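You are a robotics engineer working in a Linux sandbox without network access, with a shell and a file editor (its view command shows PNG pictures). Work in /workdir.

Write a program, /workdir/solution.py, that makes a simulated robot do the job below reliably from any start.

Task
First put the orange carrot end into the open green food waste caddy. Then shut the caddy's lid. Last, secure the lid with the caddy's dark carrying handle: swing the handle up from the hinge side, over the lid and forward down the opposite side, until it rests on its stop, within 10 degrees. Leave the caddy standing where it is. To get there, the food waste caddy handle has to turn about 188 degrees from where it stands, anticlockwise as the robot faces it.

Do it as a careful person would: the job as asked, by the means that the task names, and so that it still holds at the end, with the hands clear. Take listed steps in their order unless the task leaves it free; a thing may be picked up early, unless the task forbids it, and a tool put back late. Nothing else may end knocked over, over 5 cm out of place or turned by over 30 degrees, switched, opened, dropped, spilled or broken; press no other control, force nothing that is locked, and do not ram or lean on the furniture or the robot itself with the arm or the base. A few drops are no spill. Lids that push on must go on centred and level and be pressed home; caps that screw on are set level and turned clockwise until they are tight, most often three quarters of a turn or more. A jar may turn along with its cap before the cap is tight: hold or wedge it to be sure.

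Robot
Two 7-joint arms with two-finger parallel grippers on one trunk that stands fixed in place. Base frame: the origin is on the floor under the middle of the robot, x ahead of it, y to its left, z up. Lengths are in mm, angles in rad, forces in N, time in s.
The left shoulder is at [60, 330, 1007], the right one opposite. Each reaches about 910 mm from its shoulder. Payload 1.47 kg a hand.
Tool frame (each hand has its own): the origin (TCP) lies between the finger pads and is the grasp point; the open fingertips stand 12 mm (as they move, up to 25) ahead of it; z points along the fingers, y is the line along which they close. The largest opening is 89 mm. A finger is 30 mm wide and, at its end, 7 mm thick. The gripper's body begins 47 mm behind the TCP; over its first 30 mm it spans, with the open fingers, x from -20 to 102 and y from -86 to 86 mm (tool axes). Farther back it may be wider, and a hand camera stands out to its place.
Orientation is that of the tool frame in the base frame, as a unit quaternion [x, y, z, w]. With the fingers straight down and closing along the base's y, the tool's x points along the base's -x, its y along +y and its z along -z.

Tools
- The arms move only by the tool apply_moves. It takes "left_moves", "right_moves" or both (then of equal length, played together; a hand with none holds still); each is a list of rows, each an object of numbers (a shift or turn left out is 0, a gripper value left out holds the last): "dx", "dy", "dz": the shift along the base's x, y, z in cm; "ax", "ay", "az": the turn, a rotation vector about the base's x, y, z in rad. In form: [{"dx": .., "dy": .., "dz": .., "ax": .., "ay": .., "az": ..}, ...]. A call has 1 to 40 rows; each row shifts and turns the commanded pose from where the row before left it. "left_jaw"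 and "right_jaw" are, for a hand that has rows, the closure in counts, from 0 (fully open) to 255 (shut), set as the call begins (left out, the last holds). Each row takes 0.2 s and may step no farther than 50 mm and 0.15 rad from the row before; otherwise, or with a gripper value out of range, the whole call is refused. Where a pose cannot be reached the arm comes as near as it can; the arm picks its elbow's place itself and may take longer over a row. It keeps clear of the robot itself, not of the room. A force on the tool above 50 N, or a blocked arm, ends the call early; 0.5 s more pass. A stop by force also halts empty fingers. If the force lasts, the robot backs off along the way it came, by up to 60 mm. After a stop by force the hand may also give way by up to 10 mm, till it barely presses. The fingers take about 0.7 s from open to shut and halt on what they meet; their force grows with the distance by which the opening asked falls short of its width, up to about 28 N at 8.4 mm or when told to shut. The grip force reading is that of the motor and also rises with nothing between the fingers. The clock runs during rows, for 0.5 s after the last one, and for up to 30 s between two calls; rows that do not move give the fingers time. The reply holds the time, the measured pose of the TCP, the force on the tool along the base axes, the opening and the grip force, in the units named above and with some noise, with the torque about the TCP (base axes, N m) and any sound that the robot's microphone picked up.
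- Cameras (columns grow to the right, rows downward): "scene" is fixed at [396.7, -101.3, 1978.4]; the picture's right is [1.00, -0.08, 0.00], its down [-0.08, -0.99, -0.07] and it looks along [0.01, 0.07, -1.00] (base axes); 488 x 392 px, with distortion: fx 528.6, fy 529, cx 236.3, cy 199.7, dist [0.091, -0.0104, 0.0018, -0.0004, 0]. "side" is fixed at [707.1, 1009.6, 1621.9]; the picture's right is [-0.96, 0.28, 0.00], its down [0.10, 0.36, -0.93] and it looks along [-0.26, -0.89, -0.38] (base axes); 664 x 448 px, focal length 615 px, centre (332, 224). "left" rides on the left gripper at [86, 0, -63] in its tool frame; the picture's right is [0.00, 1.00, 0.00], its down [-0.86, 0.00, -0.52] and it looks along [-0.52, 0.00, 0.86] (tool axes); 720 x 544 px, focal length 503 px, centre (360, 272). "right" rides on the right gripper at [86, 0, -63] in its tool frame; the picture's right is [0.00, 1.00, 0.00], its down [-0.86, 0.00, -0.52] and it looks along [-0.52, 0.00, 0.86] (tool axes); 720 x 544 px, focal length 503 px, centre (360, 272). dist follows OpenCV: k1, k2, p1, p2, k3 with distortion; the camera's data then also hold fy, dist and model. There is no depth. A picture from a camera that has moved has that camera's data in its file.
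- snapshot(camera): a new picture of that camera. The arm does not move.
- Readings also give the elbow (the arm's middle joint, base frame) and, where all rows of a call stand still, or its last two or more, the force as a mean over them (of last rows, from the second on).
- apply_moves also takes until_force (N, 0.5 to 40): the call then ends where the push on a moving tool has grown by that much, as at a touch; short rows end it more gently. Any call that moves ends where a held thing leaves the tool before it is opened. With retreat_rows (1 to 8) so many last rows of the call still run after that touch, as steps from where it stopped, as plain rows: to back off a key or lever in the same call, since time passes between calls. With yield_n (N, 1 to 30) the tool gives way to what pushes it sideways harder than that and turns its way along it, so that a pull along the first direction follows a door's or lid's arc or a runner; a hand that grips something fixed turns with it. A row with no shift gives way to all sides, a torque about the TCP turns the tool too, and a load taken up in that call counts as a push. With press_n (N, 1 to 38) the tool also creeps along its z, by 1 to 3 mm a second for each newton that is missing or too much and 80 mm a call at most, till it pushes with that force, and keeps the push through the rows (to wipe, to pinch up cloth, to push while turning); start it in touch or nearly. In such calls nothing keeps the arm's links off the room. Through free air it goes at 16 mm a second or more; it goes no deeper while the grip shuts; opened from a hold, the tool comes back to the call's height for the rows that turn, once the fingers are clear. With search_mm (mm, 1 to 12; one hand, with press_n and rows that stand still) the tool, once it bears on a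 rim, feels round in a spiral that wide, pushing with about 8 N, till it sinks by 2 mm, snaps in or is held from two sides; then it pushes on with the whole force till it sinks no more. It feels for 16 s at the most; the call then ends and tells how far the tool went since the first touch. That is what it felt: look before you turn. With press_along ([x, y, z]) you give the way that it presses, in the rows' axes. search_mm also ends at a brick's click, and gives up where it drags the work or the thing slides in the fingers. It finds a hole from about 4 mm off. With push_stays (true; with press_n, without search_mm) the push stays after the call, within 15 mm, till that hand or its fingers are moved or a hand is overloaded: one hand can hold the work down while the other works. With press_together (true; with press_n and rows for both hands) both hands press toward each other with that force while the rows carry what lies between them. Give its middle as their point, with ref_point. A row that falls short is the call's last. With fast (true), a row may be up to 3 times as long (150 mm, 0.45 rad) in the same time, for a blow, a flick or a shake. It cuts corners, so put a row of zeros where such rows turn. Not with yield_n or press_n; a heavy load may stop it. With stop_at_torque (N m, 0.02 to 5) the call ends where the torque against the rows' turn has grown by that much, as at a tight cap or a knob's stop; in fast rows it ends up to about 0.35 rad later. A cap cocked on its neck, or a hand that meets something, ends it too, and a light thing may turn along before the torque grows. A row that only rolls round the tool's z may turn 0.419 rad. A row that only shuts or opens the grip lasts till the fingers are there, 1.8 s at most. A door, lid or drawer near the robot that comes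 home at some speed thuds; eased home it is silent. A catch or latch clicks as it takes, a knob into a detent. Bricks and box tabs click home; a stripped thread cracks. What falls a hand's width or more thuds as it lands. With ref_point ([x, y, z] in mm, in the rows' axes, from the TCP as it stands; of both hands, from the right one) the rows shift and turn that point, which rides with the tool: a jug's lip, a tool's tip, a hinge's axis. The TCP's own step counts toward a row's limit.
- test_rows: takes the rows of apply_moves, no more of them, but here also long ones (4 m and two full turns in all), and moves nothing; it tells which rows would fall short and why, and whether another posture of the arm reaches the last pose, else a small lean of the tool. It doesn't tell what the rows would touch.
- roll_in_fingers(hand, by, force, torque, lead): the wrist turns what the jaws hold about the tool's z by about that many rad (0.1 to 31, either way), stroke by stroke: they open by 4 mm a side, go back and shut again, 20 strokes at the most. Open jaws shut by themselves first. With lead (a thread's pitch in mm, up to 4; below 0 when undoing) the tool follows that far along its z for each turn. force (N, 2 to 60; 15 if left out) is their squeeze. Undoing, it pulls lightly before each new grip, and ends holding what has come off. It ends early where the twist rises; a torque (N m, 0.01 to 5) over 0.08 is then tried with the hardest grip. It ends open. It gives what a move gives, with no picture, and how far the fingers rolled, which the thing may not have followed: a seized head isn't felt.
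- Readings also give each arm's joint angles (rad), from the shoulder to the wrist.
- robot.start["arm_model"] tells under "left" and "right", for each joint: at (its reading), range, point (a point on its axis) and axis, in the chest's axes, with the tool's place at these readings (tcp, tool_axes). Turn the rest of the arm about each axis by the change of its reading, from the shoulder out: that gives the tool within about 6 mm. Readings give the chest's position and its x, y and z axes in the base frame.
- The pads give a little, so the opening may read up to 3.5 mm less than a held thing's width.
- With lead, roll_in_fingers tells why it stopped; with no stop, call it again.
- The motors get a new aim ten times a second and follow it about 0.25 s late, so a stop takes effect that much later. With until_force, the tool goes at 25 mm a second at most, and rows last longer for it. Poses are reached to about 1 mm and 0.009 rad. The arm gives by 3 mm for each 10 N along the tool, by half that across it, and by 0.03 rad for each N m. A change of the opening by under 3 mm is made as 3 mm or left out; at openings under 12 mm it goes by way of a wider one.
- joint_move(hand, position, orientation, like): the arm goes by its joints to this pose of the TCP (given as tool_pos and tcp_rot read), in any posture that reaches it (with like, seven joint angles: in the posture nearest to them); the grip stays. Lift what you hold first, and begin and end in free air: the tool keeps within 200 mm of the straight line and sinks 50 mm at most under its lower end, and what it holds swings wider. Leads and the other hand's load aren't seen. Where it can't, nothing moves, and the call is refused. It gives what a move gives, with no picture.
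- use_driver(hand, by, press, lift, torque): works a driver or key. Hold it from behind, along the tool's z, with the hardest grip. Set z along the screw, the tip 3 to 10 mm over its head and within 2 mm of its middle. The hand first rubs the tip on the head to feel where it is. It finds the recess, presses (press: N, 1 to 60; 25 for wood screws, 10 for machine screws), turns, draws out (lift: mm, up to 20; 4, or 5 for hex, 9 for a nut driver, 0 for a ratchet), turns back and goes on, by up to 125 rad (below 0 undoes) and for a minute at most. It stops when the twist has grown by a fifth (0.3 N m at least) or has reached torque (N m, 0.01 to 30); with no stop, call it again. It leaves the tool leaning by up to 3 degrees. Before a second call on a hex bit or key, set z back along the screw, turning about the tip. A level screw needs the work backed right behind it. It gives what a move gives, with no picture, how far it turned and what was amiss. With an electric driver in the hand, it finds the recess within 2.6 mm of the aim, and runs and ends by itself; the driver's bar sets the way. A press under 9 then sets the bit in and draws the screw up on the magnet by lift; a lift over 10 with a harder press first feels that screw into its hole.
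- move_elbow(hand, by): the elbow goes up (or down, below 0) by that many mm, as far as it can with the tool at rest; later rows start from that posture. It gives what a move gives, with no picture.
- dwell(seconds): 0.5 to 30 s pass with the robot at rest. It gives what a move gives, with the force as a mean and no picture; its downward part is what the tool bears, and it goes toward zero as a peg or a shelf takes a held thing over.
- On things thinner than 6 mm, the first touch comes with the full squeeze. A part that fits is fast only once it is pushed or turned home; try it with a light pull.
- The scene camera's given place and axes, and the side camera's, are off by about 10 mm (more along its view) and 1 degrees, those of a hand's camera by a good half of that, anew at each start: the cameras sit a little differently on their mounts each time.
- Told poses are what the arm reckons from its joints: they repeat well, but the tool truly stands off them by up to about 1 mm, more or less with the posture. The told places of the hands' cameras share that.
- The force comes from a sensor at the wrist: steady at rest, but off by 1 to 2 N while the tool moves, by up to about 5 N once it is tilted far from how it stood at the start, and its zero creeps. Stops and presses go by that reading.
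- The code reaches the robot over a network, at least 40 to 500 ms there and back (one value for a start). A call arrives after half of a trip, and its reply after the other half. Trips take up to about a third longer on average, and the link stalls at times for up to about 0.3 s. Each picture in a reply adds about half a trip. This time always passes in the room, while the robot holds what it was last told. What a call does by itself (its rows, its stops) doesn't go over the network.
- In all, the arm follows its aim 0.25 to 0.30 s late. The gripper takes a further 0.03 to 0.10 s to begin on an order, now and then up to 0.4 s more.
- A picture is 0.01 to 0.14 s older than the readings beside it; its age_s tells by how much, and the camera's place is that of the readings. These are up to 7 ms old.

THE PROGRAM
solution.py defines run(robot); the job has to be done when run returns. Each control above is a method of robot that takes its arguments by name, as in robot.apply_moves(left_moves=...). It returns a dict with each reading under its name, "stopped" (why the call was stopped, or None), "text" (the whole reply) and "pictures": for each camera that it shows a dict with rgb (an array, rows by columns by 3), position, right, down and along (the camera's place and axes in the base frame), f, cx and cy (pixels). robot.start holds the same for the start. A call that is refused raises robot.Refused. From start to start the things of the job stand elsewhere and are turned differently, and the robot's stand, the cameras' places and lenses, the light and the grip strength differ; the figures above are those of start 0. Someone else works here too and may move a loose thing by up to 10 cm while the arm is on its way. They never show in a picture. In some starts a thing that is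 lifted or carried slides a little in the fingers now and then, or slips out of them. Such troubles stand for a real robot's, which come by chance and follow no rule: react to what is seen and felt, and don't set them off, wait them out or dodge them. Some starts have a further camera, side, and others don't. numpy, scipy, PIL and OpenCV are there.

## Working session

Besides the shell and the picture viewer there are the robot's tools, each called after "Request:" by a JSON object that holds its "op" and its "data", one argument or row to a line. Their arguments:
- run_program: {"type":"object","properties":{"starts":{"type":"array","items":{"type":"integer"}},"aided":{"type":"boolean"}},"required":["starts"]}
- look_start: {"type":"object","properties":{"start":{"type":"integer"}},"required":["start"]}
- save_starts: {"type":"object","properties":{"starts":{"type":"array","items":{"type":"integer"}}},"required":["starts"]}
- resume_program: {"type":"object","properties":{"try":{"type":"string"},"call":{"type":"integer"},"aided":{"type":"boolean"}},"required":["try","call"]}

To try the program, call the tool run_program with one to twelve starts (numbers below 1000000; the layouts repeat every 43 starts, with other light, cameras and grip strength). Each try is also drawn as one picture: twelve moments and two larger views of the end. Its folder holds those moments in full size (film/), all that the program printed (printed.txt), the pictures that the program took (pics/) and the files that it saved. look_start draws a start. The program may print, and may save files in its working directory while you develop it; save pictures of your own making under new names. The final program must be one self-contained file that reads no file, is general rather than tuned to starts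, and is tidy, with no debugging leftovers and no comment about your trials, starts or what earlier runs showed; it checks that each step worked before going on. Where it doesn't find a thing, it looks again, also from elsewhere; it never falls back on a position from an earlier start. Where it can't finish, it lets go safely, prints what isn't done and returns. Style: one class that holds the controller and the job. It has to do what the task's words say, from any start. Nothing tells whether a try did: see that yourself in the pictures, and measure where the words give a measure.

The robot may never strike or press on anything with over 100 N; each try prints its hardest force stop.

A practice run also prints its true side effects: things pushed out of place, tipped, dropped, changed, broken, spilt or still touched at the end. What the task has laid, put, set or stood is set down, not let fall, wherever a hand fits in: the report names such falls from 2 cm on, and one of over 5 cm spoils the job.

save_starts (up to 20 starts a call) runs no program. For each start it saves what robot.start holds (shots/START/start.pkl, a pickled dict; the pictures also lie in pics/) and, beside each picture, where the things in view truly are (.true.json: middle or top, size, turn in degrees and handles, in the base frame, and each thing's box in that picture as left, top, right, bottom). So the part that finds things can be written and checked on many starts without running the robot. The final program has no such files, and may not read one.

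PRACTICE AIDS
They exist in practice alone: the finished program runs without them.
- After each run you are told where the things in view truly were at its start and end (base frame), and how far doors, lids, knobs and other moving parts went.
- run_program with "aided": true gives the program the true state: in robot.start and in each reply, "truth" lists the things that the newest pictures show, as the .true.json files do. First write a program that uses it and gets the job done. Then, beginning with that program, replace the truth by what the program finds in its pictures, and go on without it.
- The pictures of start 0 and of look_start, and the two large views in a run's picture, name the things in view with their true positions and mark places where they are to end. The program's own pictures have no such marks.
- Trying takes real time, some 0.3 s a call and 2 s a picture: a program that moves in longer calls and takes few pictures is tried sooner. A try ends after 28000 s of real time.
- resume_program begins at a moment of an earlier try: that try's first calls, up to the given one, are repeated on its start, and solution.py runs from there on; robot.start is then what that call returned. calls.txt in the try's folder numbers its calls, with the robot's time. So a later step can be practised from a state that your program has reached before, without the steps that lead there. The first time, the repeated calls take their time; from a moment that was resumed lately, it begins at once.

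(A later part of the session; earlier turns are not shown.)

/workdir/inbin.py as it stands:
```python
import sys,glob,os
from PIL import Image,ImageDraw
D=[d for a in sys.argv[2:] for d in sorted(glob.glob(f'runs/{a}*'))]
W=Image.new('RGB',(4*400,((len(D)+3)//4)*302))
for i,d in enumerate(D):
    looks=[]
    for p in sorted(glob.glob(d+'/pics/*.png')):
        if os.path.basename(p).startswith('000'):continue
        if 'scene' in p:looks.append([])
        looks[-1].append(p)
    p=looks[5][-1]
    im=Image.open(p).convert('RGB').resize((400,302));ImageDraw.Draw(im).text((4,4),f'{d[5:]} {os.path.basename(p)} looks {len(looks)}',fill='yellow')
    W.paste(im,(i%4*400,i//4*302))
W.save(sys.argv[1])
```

View /workdir/view/s33.png

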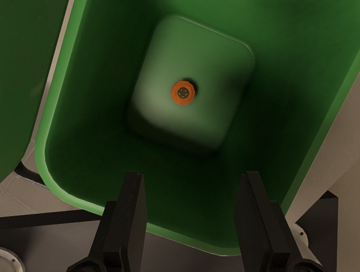

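Request:
{"op": "run_program", "data": {
  "starts": [51650,142005,33431,391327,645004,860507],
  "aided": false
}}

```text
start 51650: the program ran to its end; ended at 276 s after 114 calls; force stops 0; side effects: none; picture: runs/035_start51650/film.png
truly, at the start (base frame, mm): carrot end middle [792.0, 317.0, 912.0], turned -5.0 degrees; food waste caddy middle [614.0, -4.0, 994.0], turned 55.0 degrees; food waste caddy lid middle [507.0, 71.0, 1179.0], turned to 108.0 degrees (shut 0.0, open 108.0); food waste caddy handle middle [537.0, 50.0, 1053.0], turned to -94.0 degrees (shut -94.0, open 94.0); spray bottle trigger middle [529.0, -354.0, 1125.0], turned to -0.0 degrees (shut 0.0, open 20.0); limescale spray trigger middle [643.0, -352.0, 1125.0], turned to -0.0 degrees (shut 0.0, open 20.0); spray bottle middle [559.0, -375.0, 1035.0], turned -35.0 degrees; limescale spray middle [672.0, -375.0, 1035.0], turned -39.0 degrees
truly, at the end (base frame, mm): food waste caddy middle [610.0, -3.0, 994.0], turned 56.0 degrees; food waste caddy lid middle [611.0, -3.0, 1095.0], turned to -0.0 degrees (shut 0.0, open 108.0); food waste caddy handle middle [688.0, -54.0, 1053.0], turned to 94.0 degrees (shut -94.0, open 94.0); spray bottle trigger middle [529.0, -354.0, 1125.0], turned to -0.0 degrees (shut 0.0, open 20.0); spray bottle middle [559.0, -375.0, 1035.0], turned -35.0 degrees; limescale spray trigger middle [643.0, -352.0, 1125.0], turned to -0.0 degrees (shut 0.0, open 20.0)
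truly, parts that move: food waste caddy lid turns from 0 (shut) to 108 (open) degrees: 108 at the start, -0 to 108 on the way, -0 at the end; food waste caddy handle turns from -94 (shut) to 94 (open) degrees: -94 at the start, -94 to 94 on the way, 94 at the end; spray bottle trigger turns from 0 (shut) to 20 (open) degrees: -0 at the start, -0 to -0 on the way, -0 at the end; limescale spray trigger turns from 0 (shut) to 20 (open) degrees: -0 at the start, -0 to -0 on the way, -0 at the end
Done: find the caddy
Done: put the carrot end into the caddy
Done: shut the lid
Done: swing the handle onto its stop

start 142005: the program ran to its end; ended at 293 s after 120 calls; force stops 0; side effects: none; picture: runs/035_start142005/film.png
truly, at the start (base frame, mm): carrot end middle [585.0, 163.0, 912.0], turned 49.0 degrees; food waste caddy middle [624.0, -182.0, 994.0], turned 94.0 degrees; food waste caddy lid middle [494.0, -192.0, 1179.0], turned to 108.0 degrees (shut 0.0, open 108.0); food waste caddy handle middle [531.0, -189.0, 1053.0], turned to -94.0 degrees (shut -94.0, open 94.0)
truly, at the end (base frame, mm): food waste caddy middle [623.0, -183.0, 994.0], turned 95.0 degrees; food waste caddy lid middle [624.0, -182.0, 1095.0], turned to -0.0 degrees (shut 0.0, open 108.0); food waste caddy handle middle [717.0, -175.0, 1053.0], turned to 94.0 degrees (shut -94.0, open 94.0)
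truly, parts that move: food waste caddy lid turns from 0 (shut) to 108 (open) degrees: 108 at the start, -0 to 108 on the way, -0 at the end; food waste caddy handle turns from -94 (shut) to 94 (open) degrees: -94 at the start, -94 to 94 on the way, 94 at the end; top kitchen unit drawer slides from 0 (shut) to 460 (open) mm: 0 at the start, 0 to 0 on the way, 0 at the end; second kitchen unit drawer slides from 0 (shut) to 460 (open) mm: 0 at the start, 0 to 0 on the way, 0 at the end; limescale spray trigger turns from 0 (shut) to 20 (open) degrees: -0 at the start, -0 to -0 on the way, -0 at the end; spray bottle trigger turns from 0 (shut) to 20 (open) degrees: -0 at the start, -0 to -0 on the way, -0 at the end
Done: find the caddy
Done: put the carrot end into the caddy
Done: shut the lid
Done: swing the handle onto its stop

start 33431: the program ran to its end; ended at 262 s after 112 calls; force stops 0; side effects: none; picture: runs/035_start33431/film.png
truly, at the start (base frame, mm): carrot end middle [636.0, 233.0, 912.0], turned -145.0 degrees; food waste caddy middle [710.0, -124.0, 994.0], turned 129.0 degrees; food waste caddy lid middle [609.0, -207.0, 1179.0], turned to 108.0 degrees (shut 0.0, open 108.0); food waste caddy handle middle [637.0, -183.0, 1053.0], turned to -94.0 degrees (shut -94.0, open 94.0)
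truly, at the end (base frame, mm): food waste caddy middle [708.0, -126.0, 994.0], turned 131.0 degrees; food waste caddy lid middle [709.0, -126.0, 1095.0], turned to -0.0 degrees (shut 0.0, open 108.0); food waste caddy handle middle [779.0, -65.0, 1053.0], turned to 94.0 degrees (shut -94.0, open 94.0)
truly, parts that move: food waste caddy lid turns from 0 (shut) to 108 (open) degrees: 108 at the start, -0 to 108 on the way, -0 at the end; food waste caddy handle turns from -94 (shut) to 94 (open) degrees: -94 at the start, -94 to 94 on the way, 94 at the end; top kitchen unit drawer slides from 0 (shut) to 460 (open) mm: 0 at the start, 0 to 0 on the way, 0 at the end; second kitchen unit drawer slides from 0 (shut) to 460 (open) mm: 0 at the start, 0 to 0 on the way, 0 at the end; limescale spray trigger turns from 0 (shut) to 20 (open) degrees: -0 at the start, -0 to -0 on the way, -0 at the end; spray bottle trigger turns from 0 (shut) to 20 (open) degrees: -0 at the start, -0 to -0 on the way, -0 at the end
Done: find the caddy
Done: put the carrot end into the caddy
Done: shut the lid
Done: swing the handle onto its stop

start 391327: the program ran to its end; ended at 250 s after 110 calls; force stops 0; side effects: none; picture: runs/035_start391327/film.png
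truly, at the start (base frame, mm): carrot end middle [881.0, 328.0, 912.0], turned -162.0 degrees; food waste caddy middle [585.0, 8.0, 994.0], turned 54.0 degrees; food waste caddy lid middle [479.0, 85.0, 1179.0], turned to 108.0 degrees (shut 0.0, open 108.0); food waste caddy handle middle [509.0, 63.0, 1053.0], turned to -94.0 degrees (shut -94.0, open 94.0); spray bottle trigger middle [529.0, -354.0, 1125.0], turned to -0.0 degrees (shut 0.0, open 20.0); limescale spray trigger middle [643.0, -352.0, 1125.0], turned to -0.0 degrees (shut 0.0, open 20.0); spray bottle middle [559.0, -375.0, 1035.0], turned -35.0 degrees; limescale spray middle [672.0, -375.0, 1035.0], turned -39.0 degrees
truly, at the end (base frame, mm): food waste caddy middle [583.0, 11.0, 994.0], turned 53.0 degrees; food waste caddy lid middle [584.0, 11.0, 1095.0], turned to -0.0 degrees (shut 0.0, open 108.0); food waste caddy handle middle [657.0, -46.0, 1053.0], turned to 94.0 degrees (shut -94.0, open 94.0); spray bottle trigger middle [529.0, -354.0, 1125.0], turned to -0.0 degrees (shut 0.0, open 20.0); spray bottle middle [559.0, -375.0, 1035.0], turned -35.0 degrees; limescale spray trigger middle [643.0, -352.0, 1125.0], turned to -0.0 degrees (shut 0.0, open 20.0)
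truly, parts that move: food waste caddy lid turns from 0 (shut) to 108 (open) degrees: 108 at the start, -0 to 108 on the way, -0 at the end; food waste caddy handle turns from -94 (shut) to 94 (open) degrees: -94 at the start, -94 to 94 on the way, 94 at the end; spray bottle trigger turns from 0 (shut) to 20 (open) degrees: -0 at the start, -0 to -0 on the way, -0 at the end; limescale spray trigger turns from 0 (shut) to 20 (open) degrees: -0 at the start, -0 to -0 on the way, -0 at the end
Done: find the caddy
Done: put the carrot end into the caddy
Done: shut the lid
Done: swing the handle onto its stop

start 645004: the program ran to its end; ended at 250 s after 107 calls; force stops 0; side effects: none; picture: runs/035_start645004/film.png
truly, at the start (base frame, mm): carrot end middle [713.0, 317.0, 912.0], turned 52.0 degrees; food waste caddy middle [439.0, -102.0, 994.0], turned -150.0 degrees; food waste caddy lid middle [504.0, -215.0, 1179.0], turned to 108.0 degrees (shut 0.0, open 108.0); food waste caddy handle middle [486.0, -183.0, 1053.0], turned to -94.0 degrees (shut -94.0, open 94.0); spray bottle trigger middle [458.0, -354.0, 1125.0], turned to -0.0 degrees (shut 0.0, open 20.0); limescale spray trigger middle [573.0, -352.0, 1125.0], turned to -0.0 degrees (shut 0.0, open 20.0); spray bottle middle [488.0, -375.0, 1035.0], turned -35.0 degrees; limescale spray middle [601.0, -375.0, 1035.0], turned -39.0 degrees
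truly, at the end (base frame, mm): food waste caddy middle [443.0, -103.0, 994.0], turned -147.0 degrees; food waste caddy lid middle [443.0, -102.0, 1095.0], turned to -0.0 degrees (shut 0.0, open 108.0); food waste caddy handle middle [392.0, -25.0, 1053.0], turned to 94.0 degrees (shut -94.0, open 94.0); spray bottle trigger middle [458.0, -354.0, 1125.0], turned to -0.0 degrees (shut 0.0, open 20.0); limescale spray trigger middle [573.0, -352.0, 1125.0], turned to -0.0 degrees (shut 0.0, open 20.0); spray bottle middle [488.0, -375.0, 1035.0], turned -35.0 degrees; limescale spray middle [601.0, -375.0, 1035.0], turned -39.0 degrees
truly, parts that move: food waste caddy lid turns from 0 (shut) to 108 (open) degrees: 108 at the start, -0 to 108 on the way, -0 at the end; food waste caddy handle turns from -94 (shut) to 94 (open) degrees: -94 at the start, -94 to 94 on the way, 94 at the end; spray bottle trigger turns from 0 (shut) to 20 (open) degrees: -0 at the start, -0 to -0 on the way, -0 at the end; limescale spray trigger turns from 0 (shut) to 20 (open) degrees: -0 at the start, -0 to -0 on the way, -0 at the end; top kitchen unit drawer slides from 0 (shut) to 460 (open) mm: 0 at the start, 0 to 0 on the way, 0 at the end; second kitchen unit drawer slides from 0 (shut) to 460 (open) mm: 0 at the start, 0 to 0 on the way, 0 at the end; pan cupboard door turns from 0 (shut) to 108 (open) degrees: 0 at the start, 0 to 0 on the way, 0 at the end
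Done: find the caddy
Done: put the carrot end into the caddy
Done: shut the lid
Done: swing the handle onto its stop

start 860507: the program ran to its end; ended at 278 s after 99 calls; force stops 0; side effects: none; picture: runs/035_start860507/film.png
truly, at the start (base frame, mm): carrot end middle [431.0, 805.0, 912.0], turned -58.0 degrees; food waste caddy middle [443.0, 138.0, 994.0], turned -93.0 degrees; food waste caddy lid middle [573.0, 130.0, 1179.0], turned to 108.0 degrees (shut 0.0, open 108.0); food waste caddy handle middle [537.0, 132.0, 1053.0], turned to -94.0 degrees (shut -94.0, open 94.0)
truly, at the end (base frame, mm): food waste caddy middle [444.0, 139.0, 994.0], turned -92.0 degrees; food waste caddy lid middle [443.0, 139.0, 1095.0], turned to -0.0 degrees (shut 0.0, open 108.0); food waste caddy handle middle [350.0, 142.0, 1053.0], turned to 94.0 degrees (shut -94.0, open 94.0)
truly, parts that move: food waste caddy lid turns from 0 (shut) to 108 (open) degrees: 108 at the start, -0 to 108 on the way, -0 at the end; food waste caddy handle turns from -94 (shut) to 94 (open) degrees: -94 at the start, -94 to 94 on the way, 94 at the end; spray bottle trigger turns from 0 (shut) to 20 (open) degrees: -0 at the start, -0 to -0 on the way, -0 at the end; limescale spray trigger turns from 0 (shut) to 20 (open) degrees: -0 at the start, -0 to -0 on the way, -0 at the end; top kitchen unit drawer slides from 0 (shut) to 460 (open) mm: 0 at the start, 0 to 0 on the way, 0 at the end; second kitchen unit drawer slides from 0 (shut) to 460 (open) mm: 0 at the start, 0 to 0 on the way, 0 at the end; pan cupboard door turns from 0 (shut) to 108 (open) degrees: 0 at the start, 0 to 0 on the way, 0 at the end
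Done: find the caddy
Done: put the carrot end into the caddy
Done: shut the lid
Done: swing the handle onto its stop
```

```bash
cd /workdir; python inbin.py view/inbin.png 035; ls runs/035_start51650/film | tr '\n' ' '; python - <<'E'
import glob
from PIL import Image,ImageDraw
D=sorted(glob.glob('/workdir/runs/03[45]*'))
W=Image.new('RGB',(5*390,2*314))
for i,d in enumerate(D):
    im=Image.open(d+'/film.png').crop((70,600,570,1000)).resize((390,314));ImageDraw.Draw(im).text((4,4),d.split('_')[-1],fill='cyan');W.paste(im,(i%5*390,i//5*314))
W.save('/workdir/view/ends.png')
E
```

```text
00_0s.png 01_47s.png 02_61s.png 03_74s.png 04_89s.png 05_100s.png 06_138s.png 07_165s.png 08_190s.png 09_222s.png 10_251s.png 11_276s.png 
```

View /workdir/view/inbin.png

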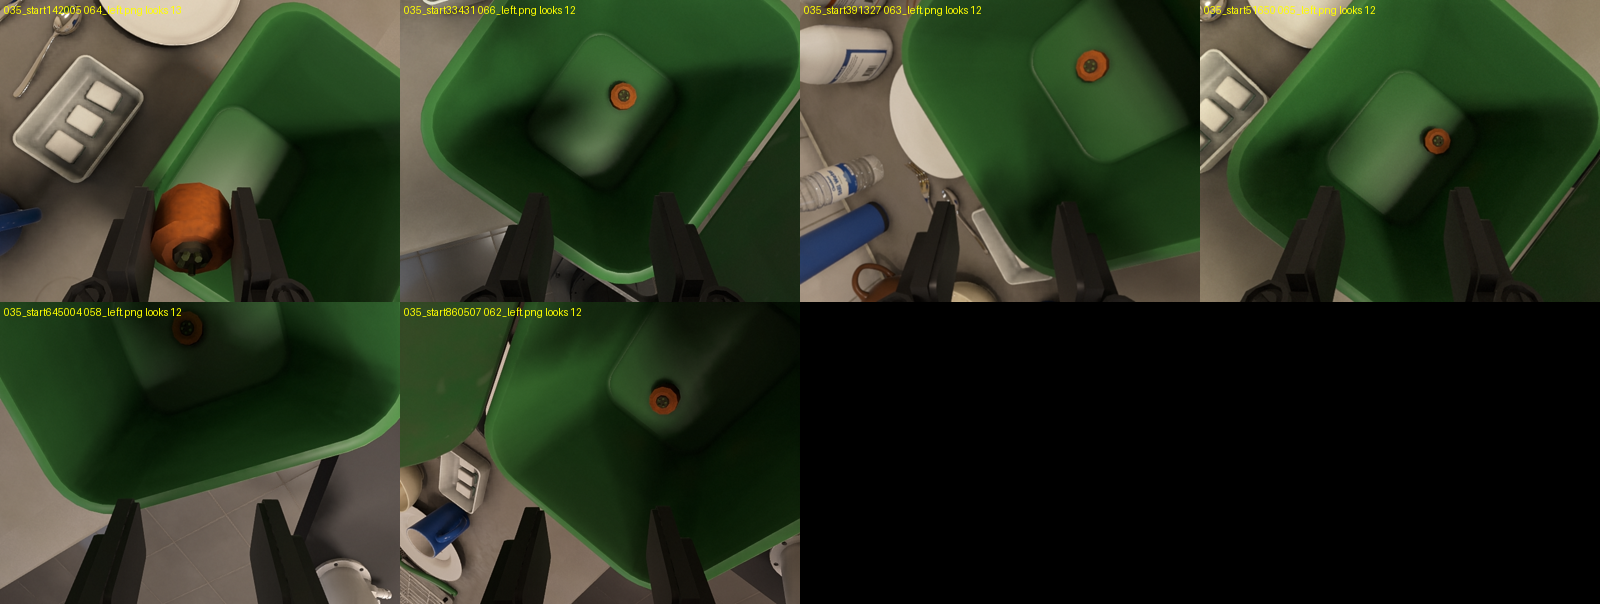

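View /workdir/view/ends.png

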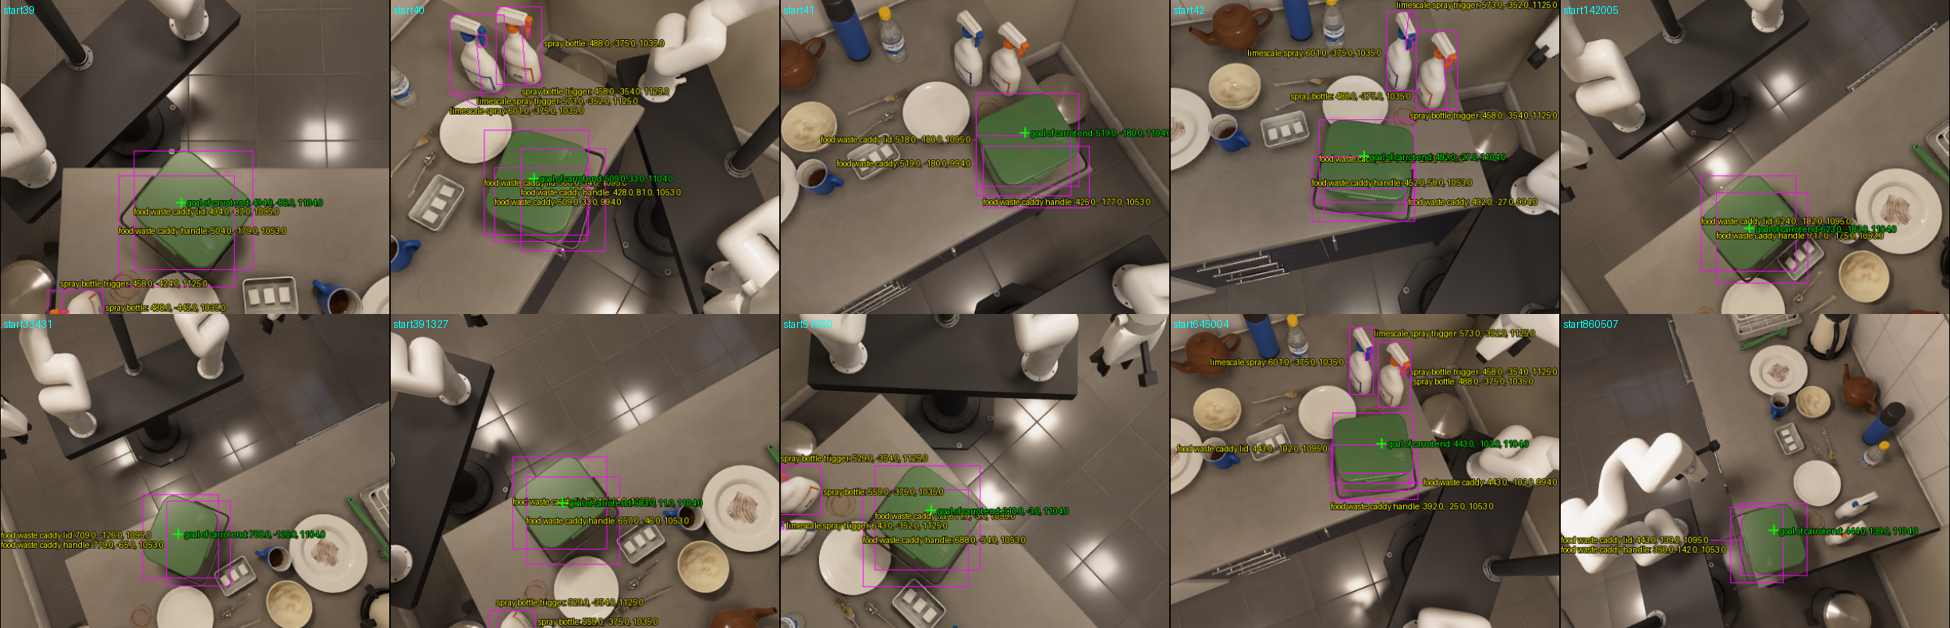

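```bash
cd /workdir && python -c "
from PIL import Image
import glob
p=[p for p in sorted(glob.glob('/workdir/runs/035_start142005/pics/*left.png')) if int(p.split('/')[-1][:3])>64][0];print(p)
Image.open(p).resize((360,272)).save('/workdir/view/s33.png')"; md5sum solution.py runs/03[345]*/solution.py | awk '{print $1}' | uniq -c; grep -n "#" solution.py | grep -v -- "-----"; grep -n "print(\|open(\|truth" solution.py
```

```text
/workdir/runs/035_start142005/pics/073_left.png
     15 a845ddfb8a6c699def70f4940347639f
16:# The caddy. Outlines are rounded rectangles: half depth, half width, corner radius.
26:# The room: heights of things, and how far the arms may range around the robot's flanks and the work.
31:# The robot. Capsules are two ends and a radius.
40:# Least share of green and of orange in a pixel's colour.
43:# The parts that swing, and the bounds of each path's parameters.
53:# How far before a corner a finger first meets the edge, by its angle to the corner's diagonal.
192:        # One estimate holds the caddy's x, y, z, yaw and lid angle and each camera's mounting error.
193:        # Until the caddy is seen, it says no more than: open, on a worktop, somewhere ahead.
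356:        if view.name in HANDS:  # The arm's own small error differs from picture to picture.
435:            if not self.surveyed:  # A mistaken first sighting must not linger in the cameras' errors.
437:            # Shut, the caddy looks the same from behind, so a known one is sought near its last heading.
789:            # Near its ends a way may be as close to things as the ends themselves are.
1197:                print("Done:", steps.pop(0)[0])
1199:            print(f"Stopped: {trouble}. Not done:", "; ".join(name for name, _ in steps))
1203:            print(f"The hands are not parked: {trouble}.")
```

View /workdir/view/s33.png

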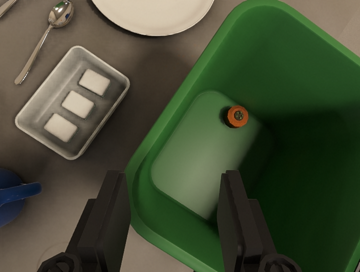

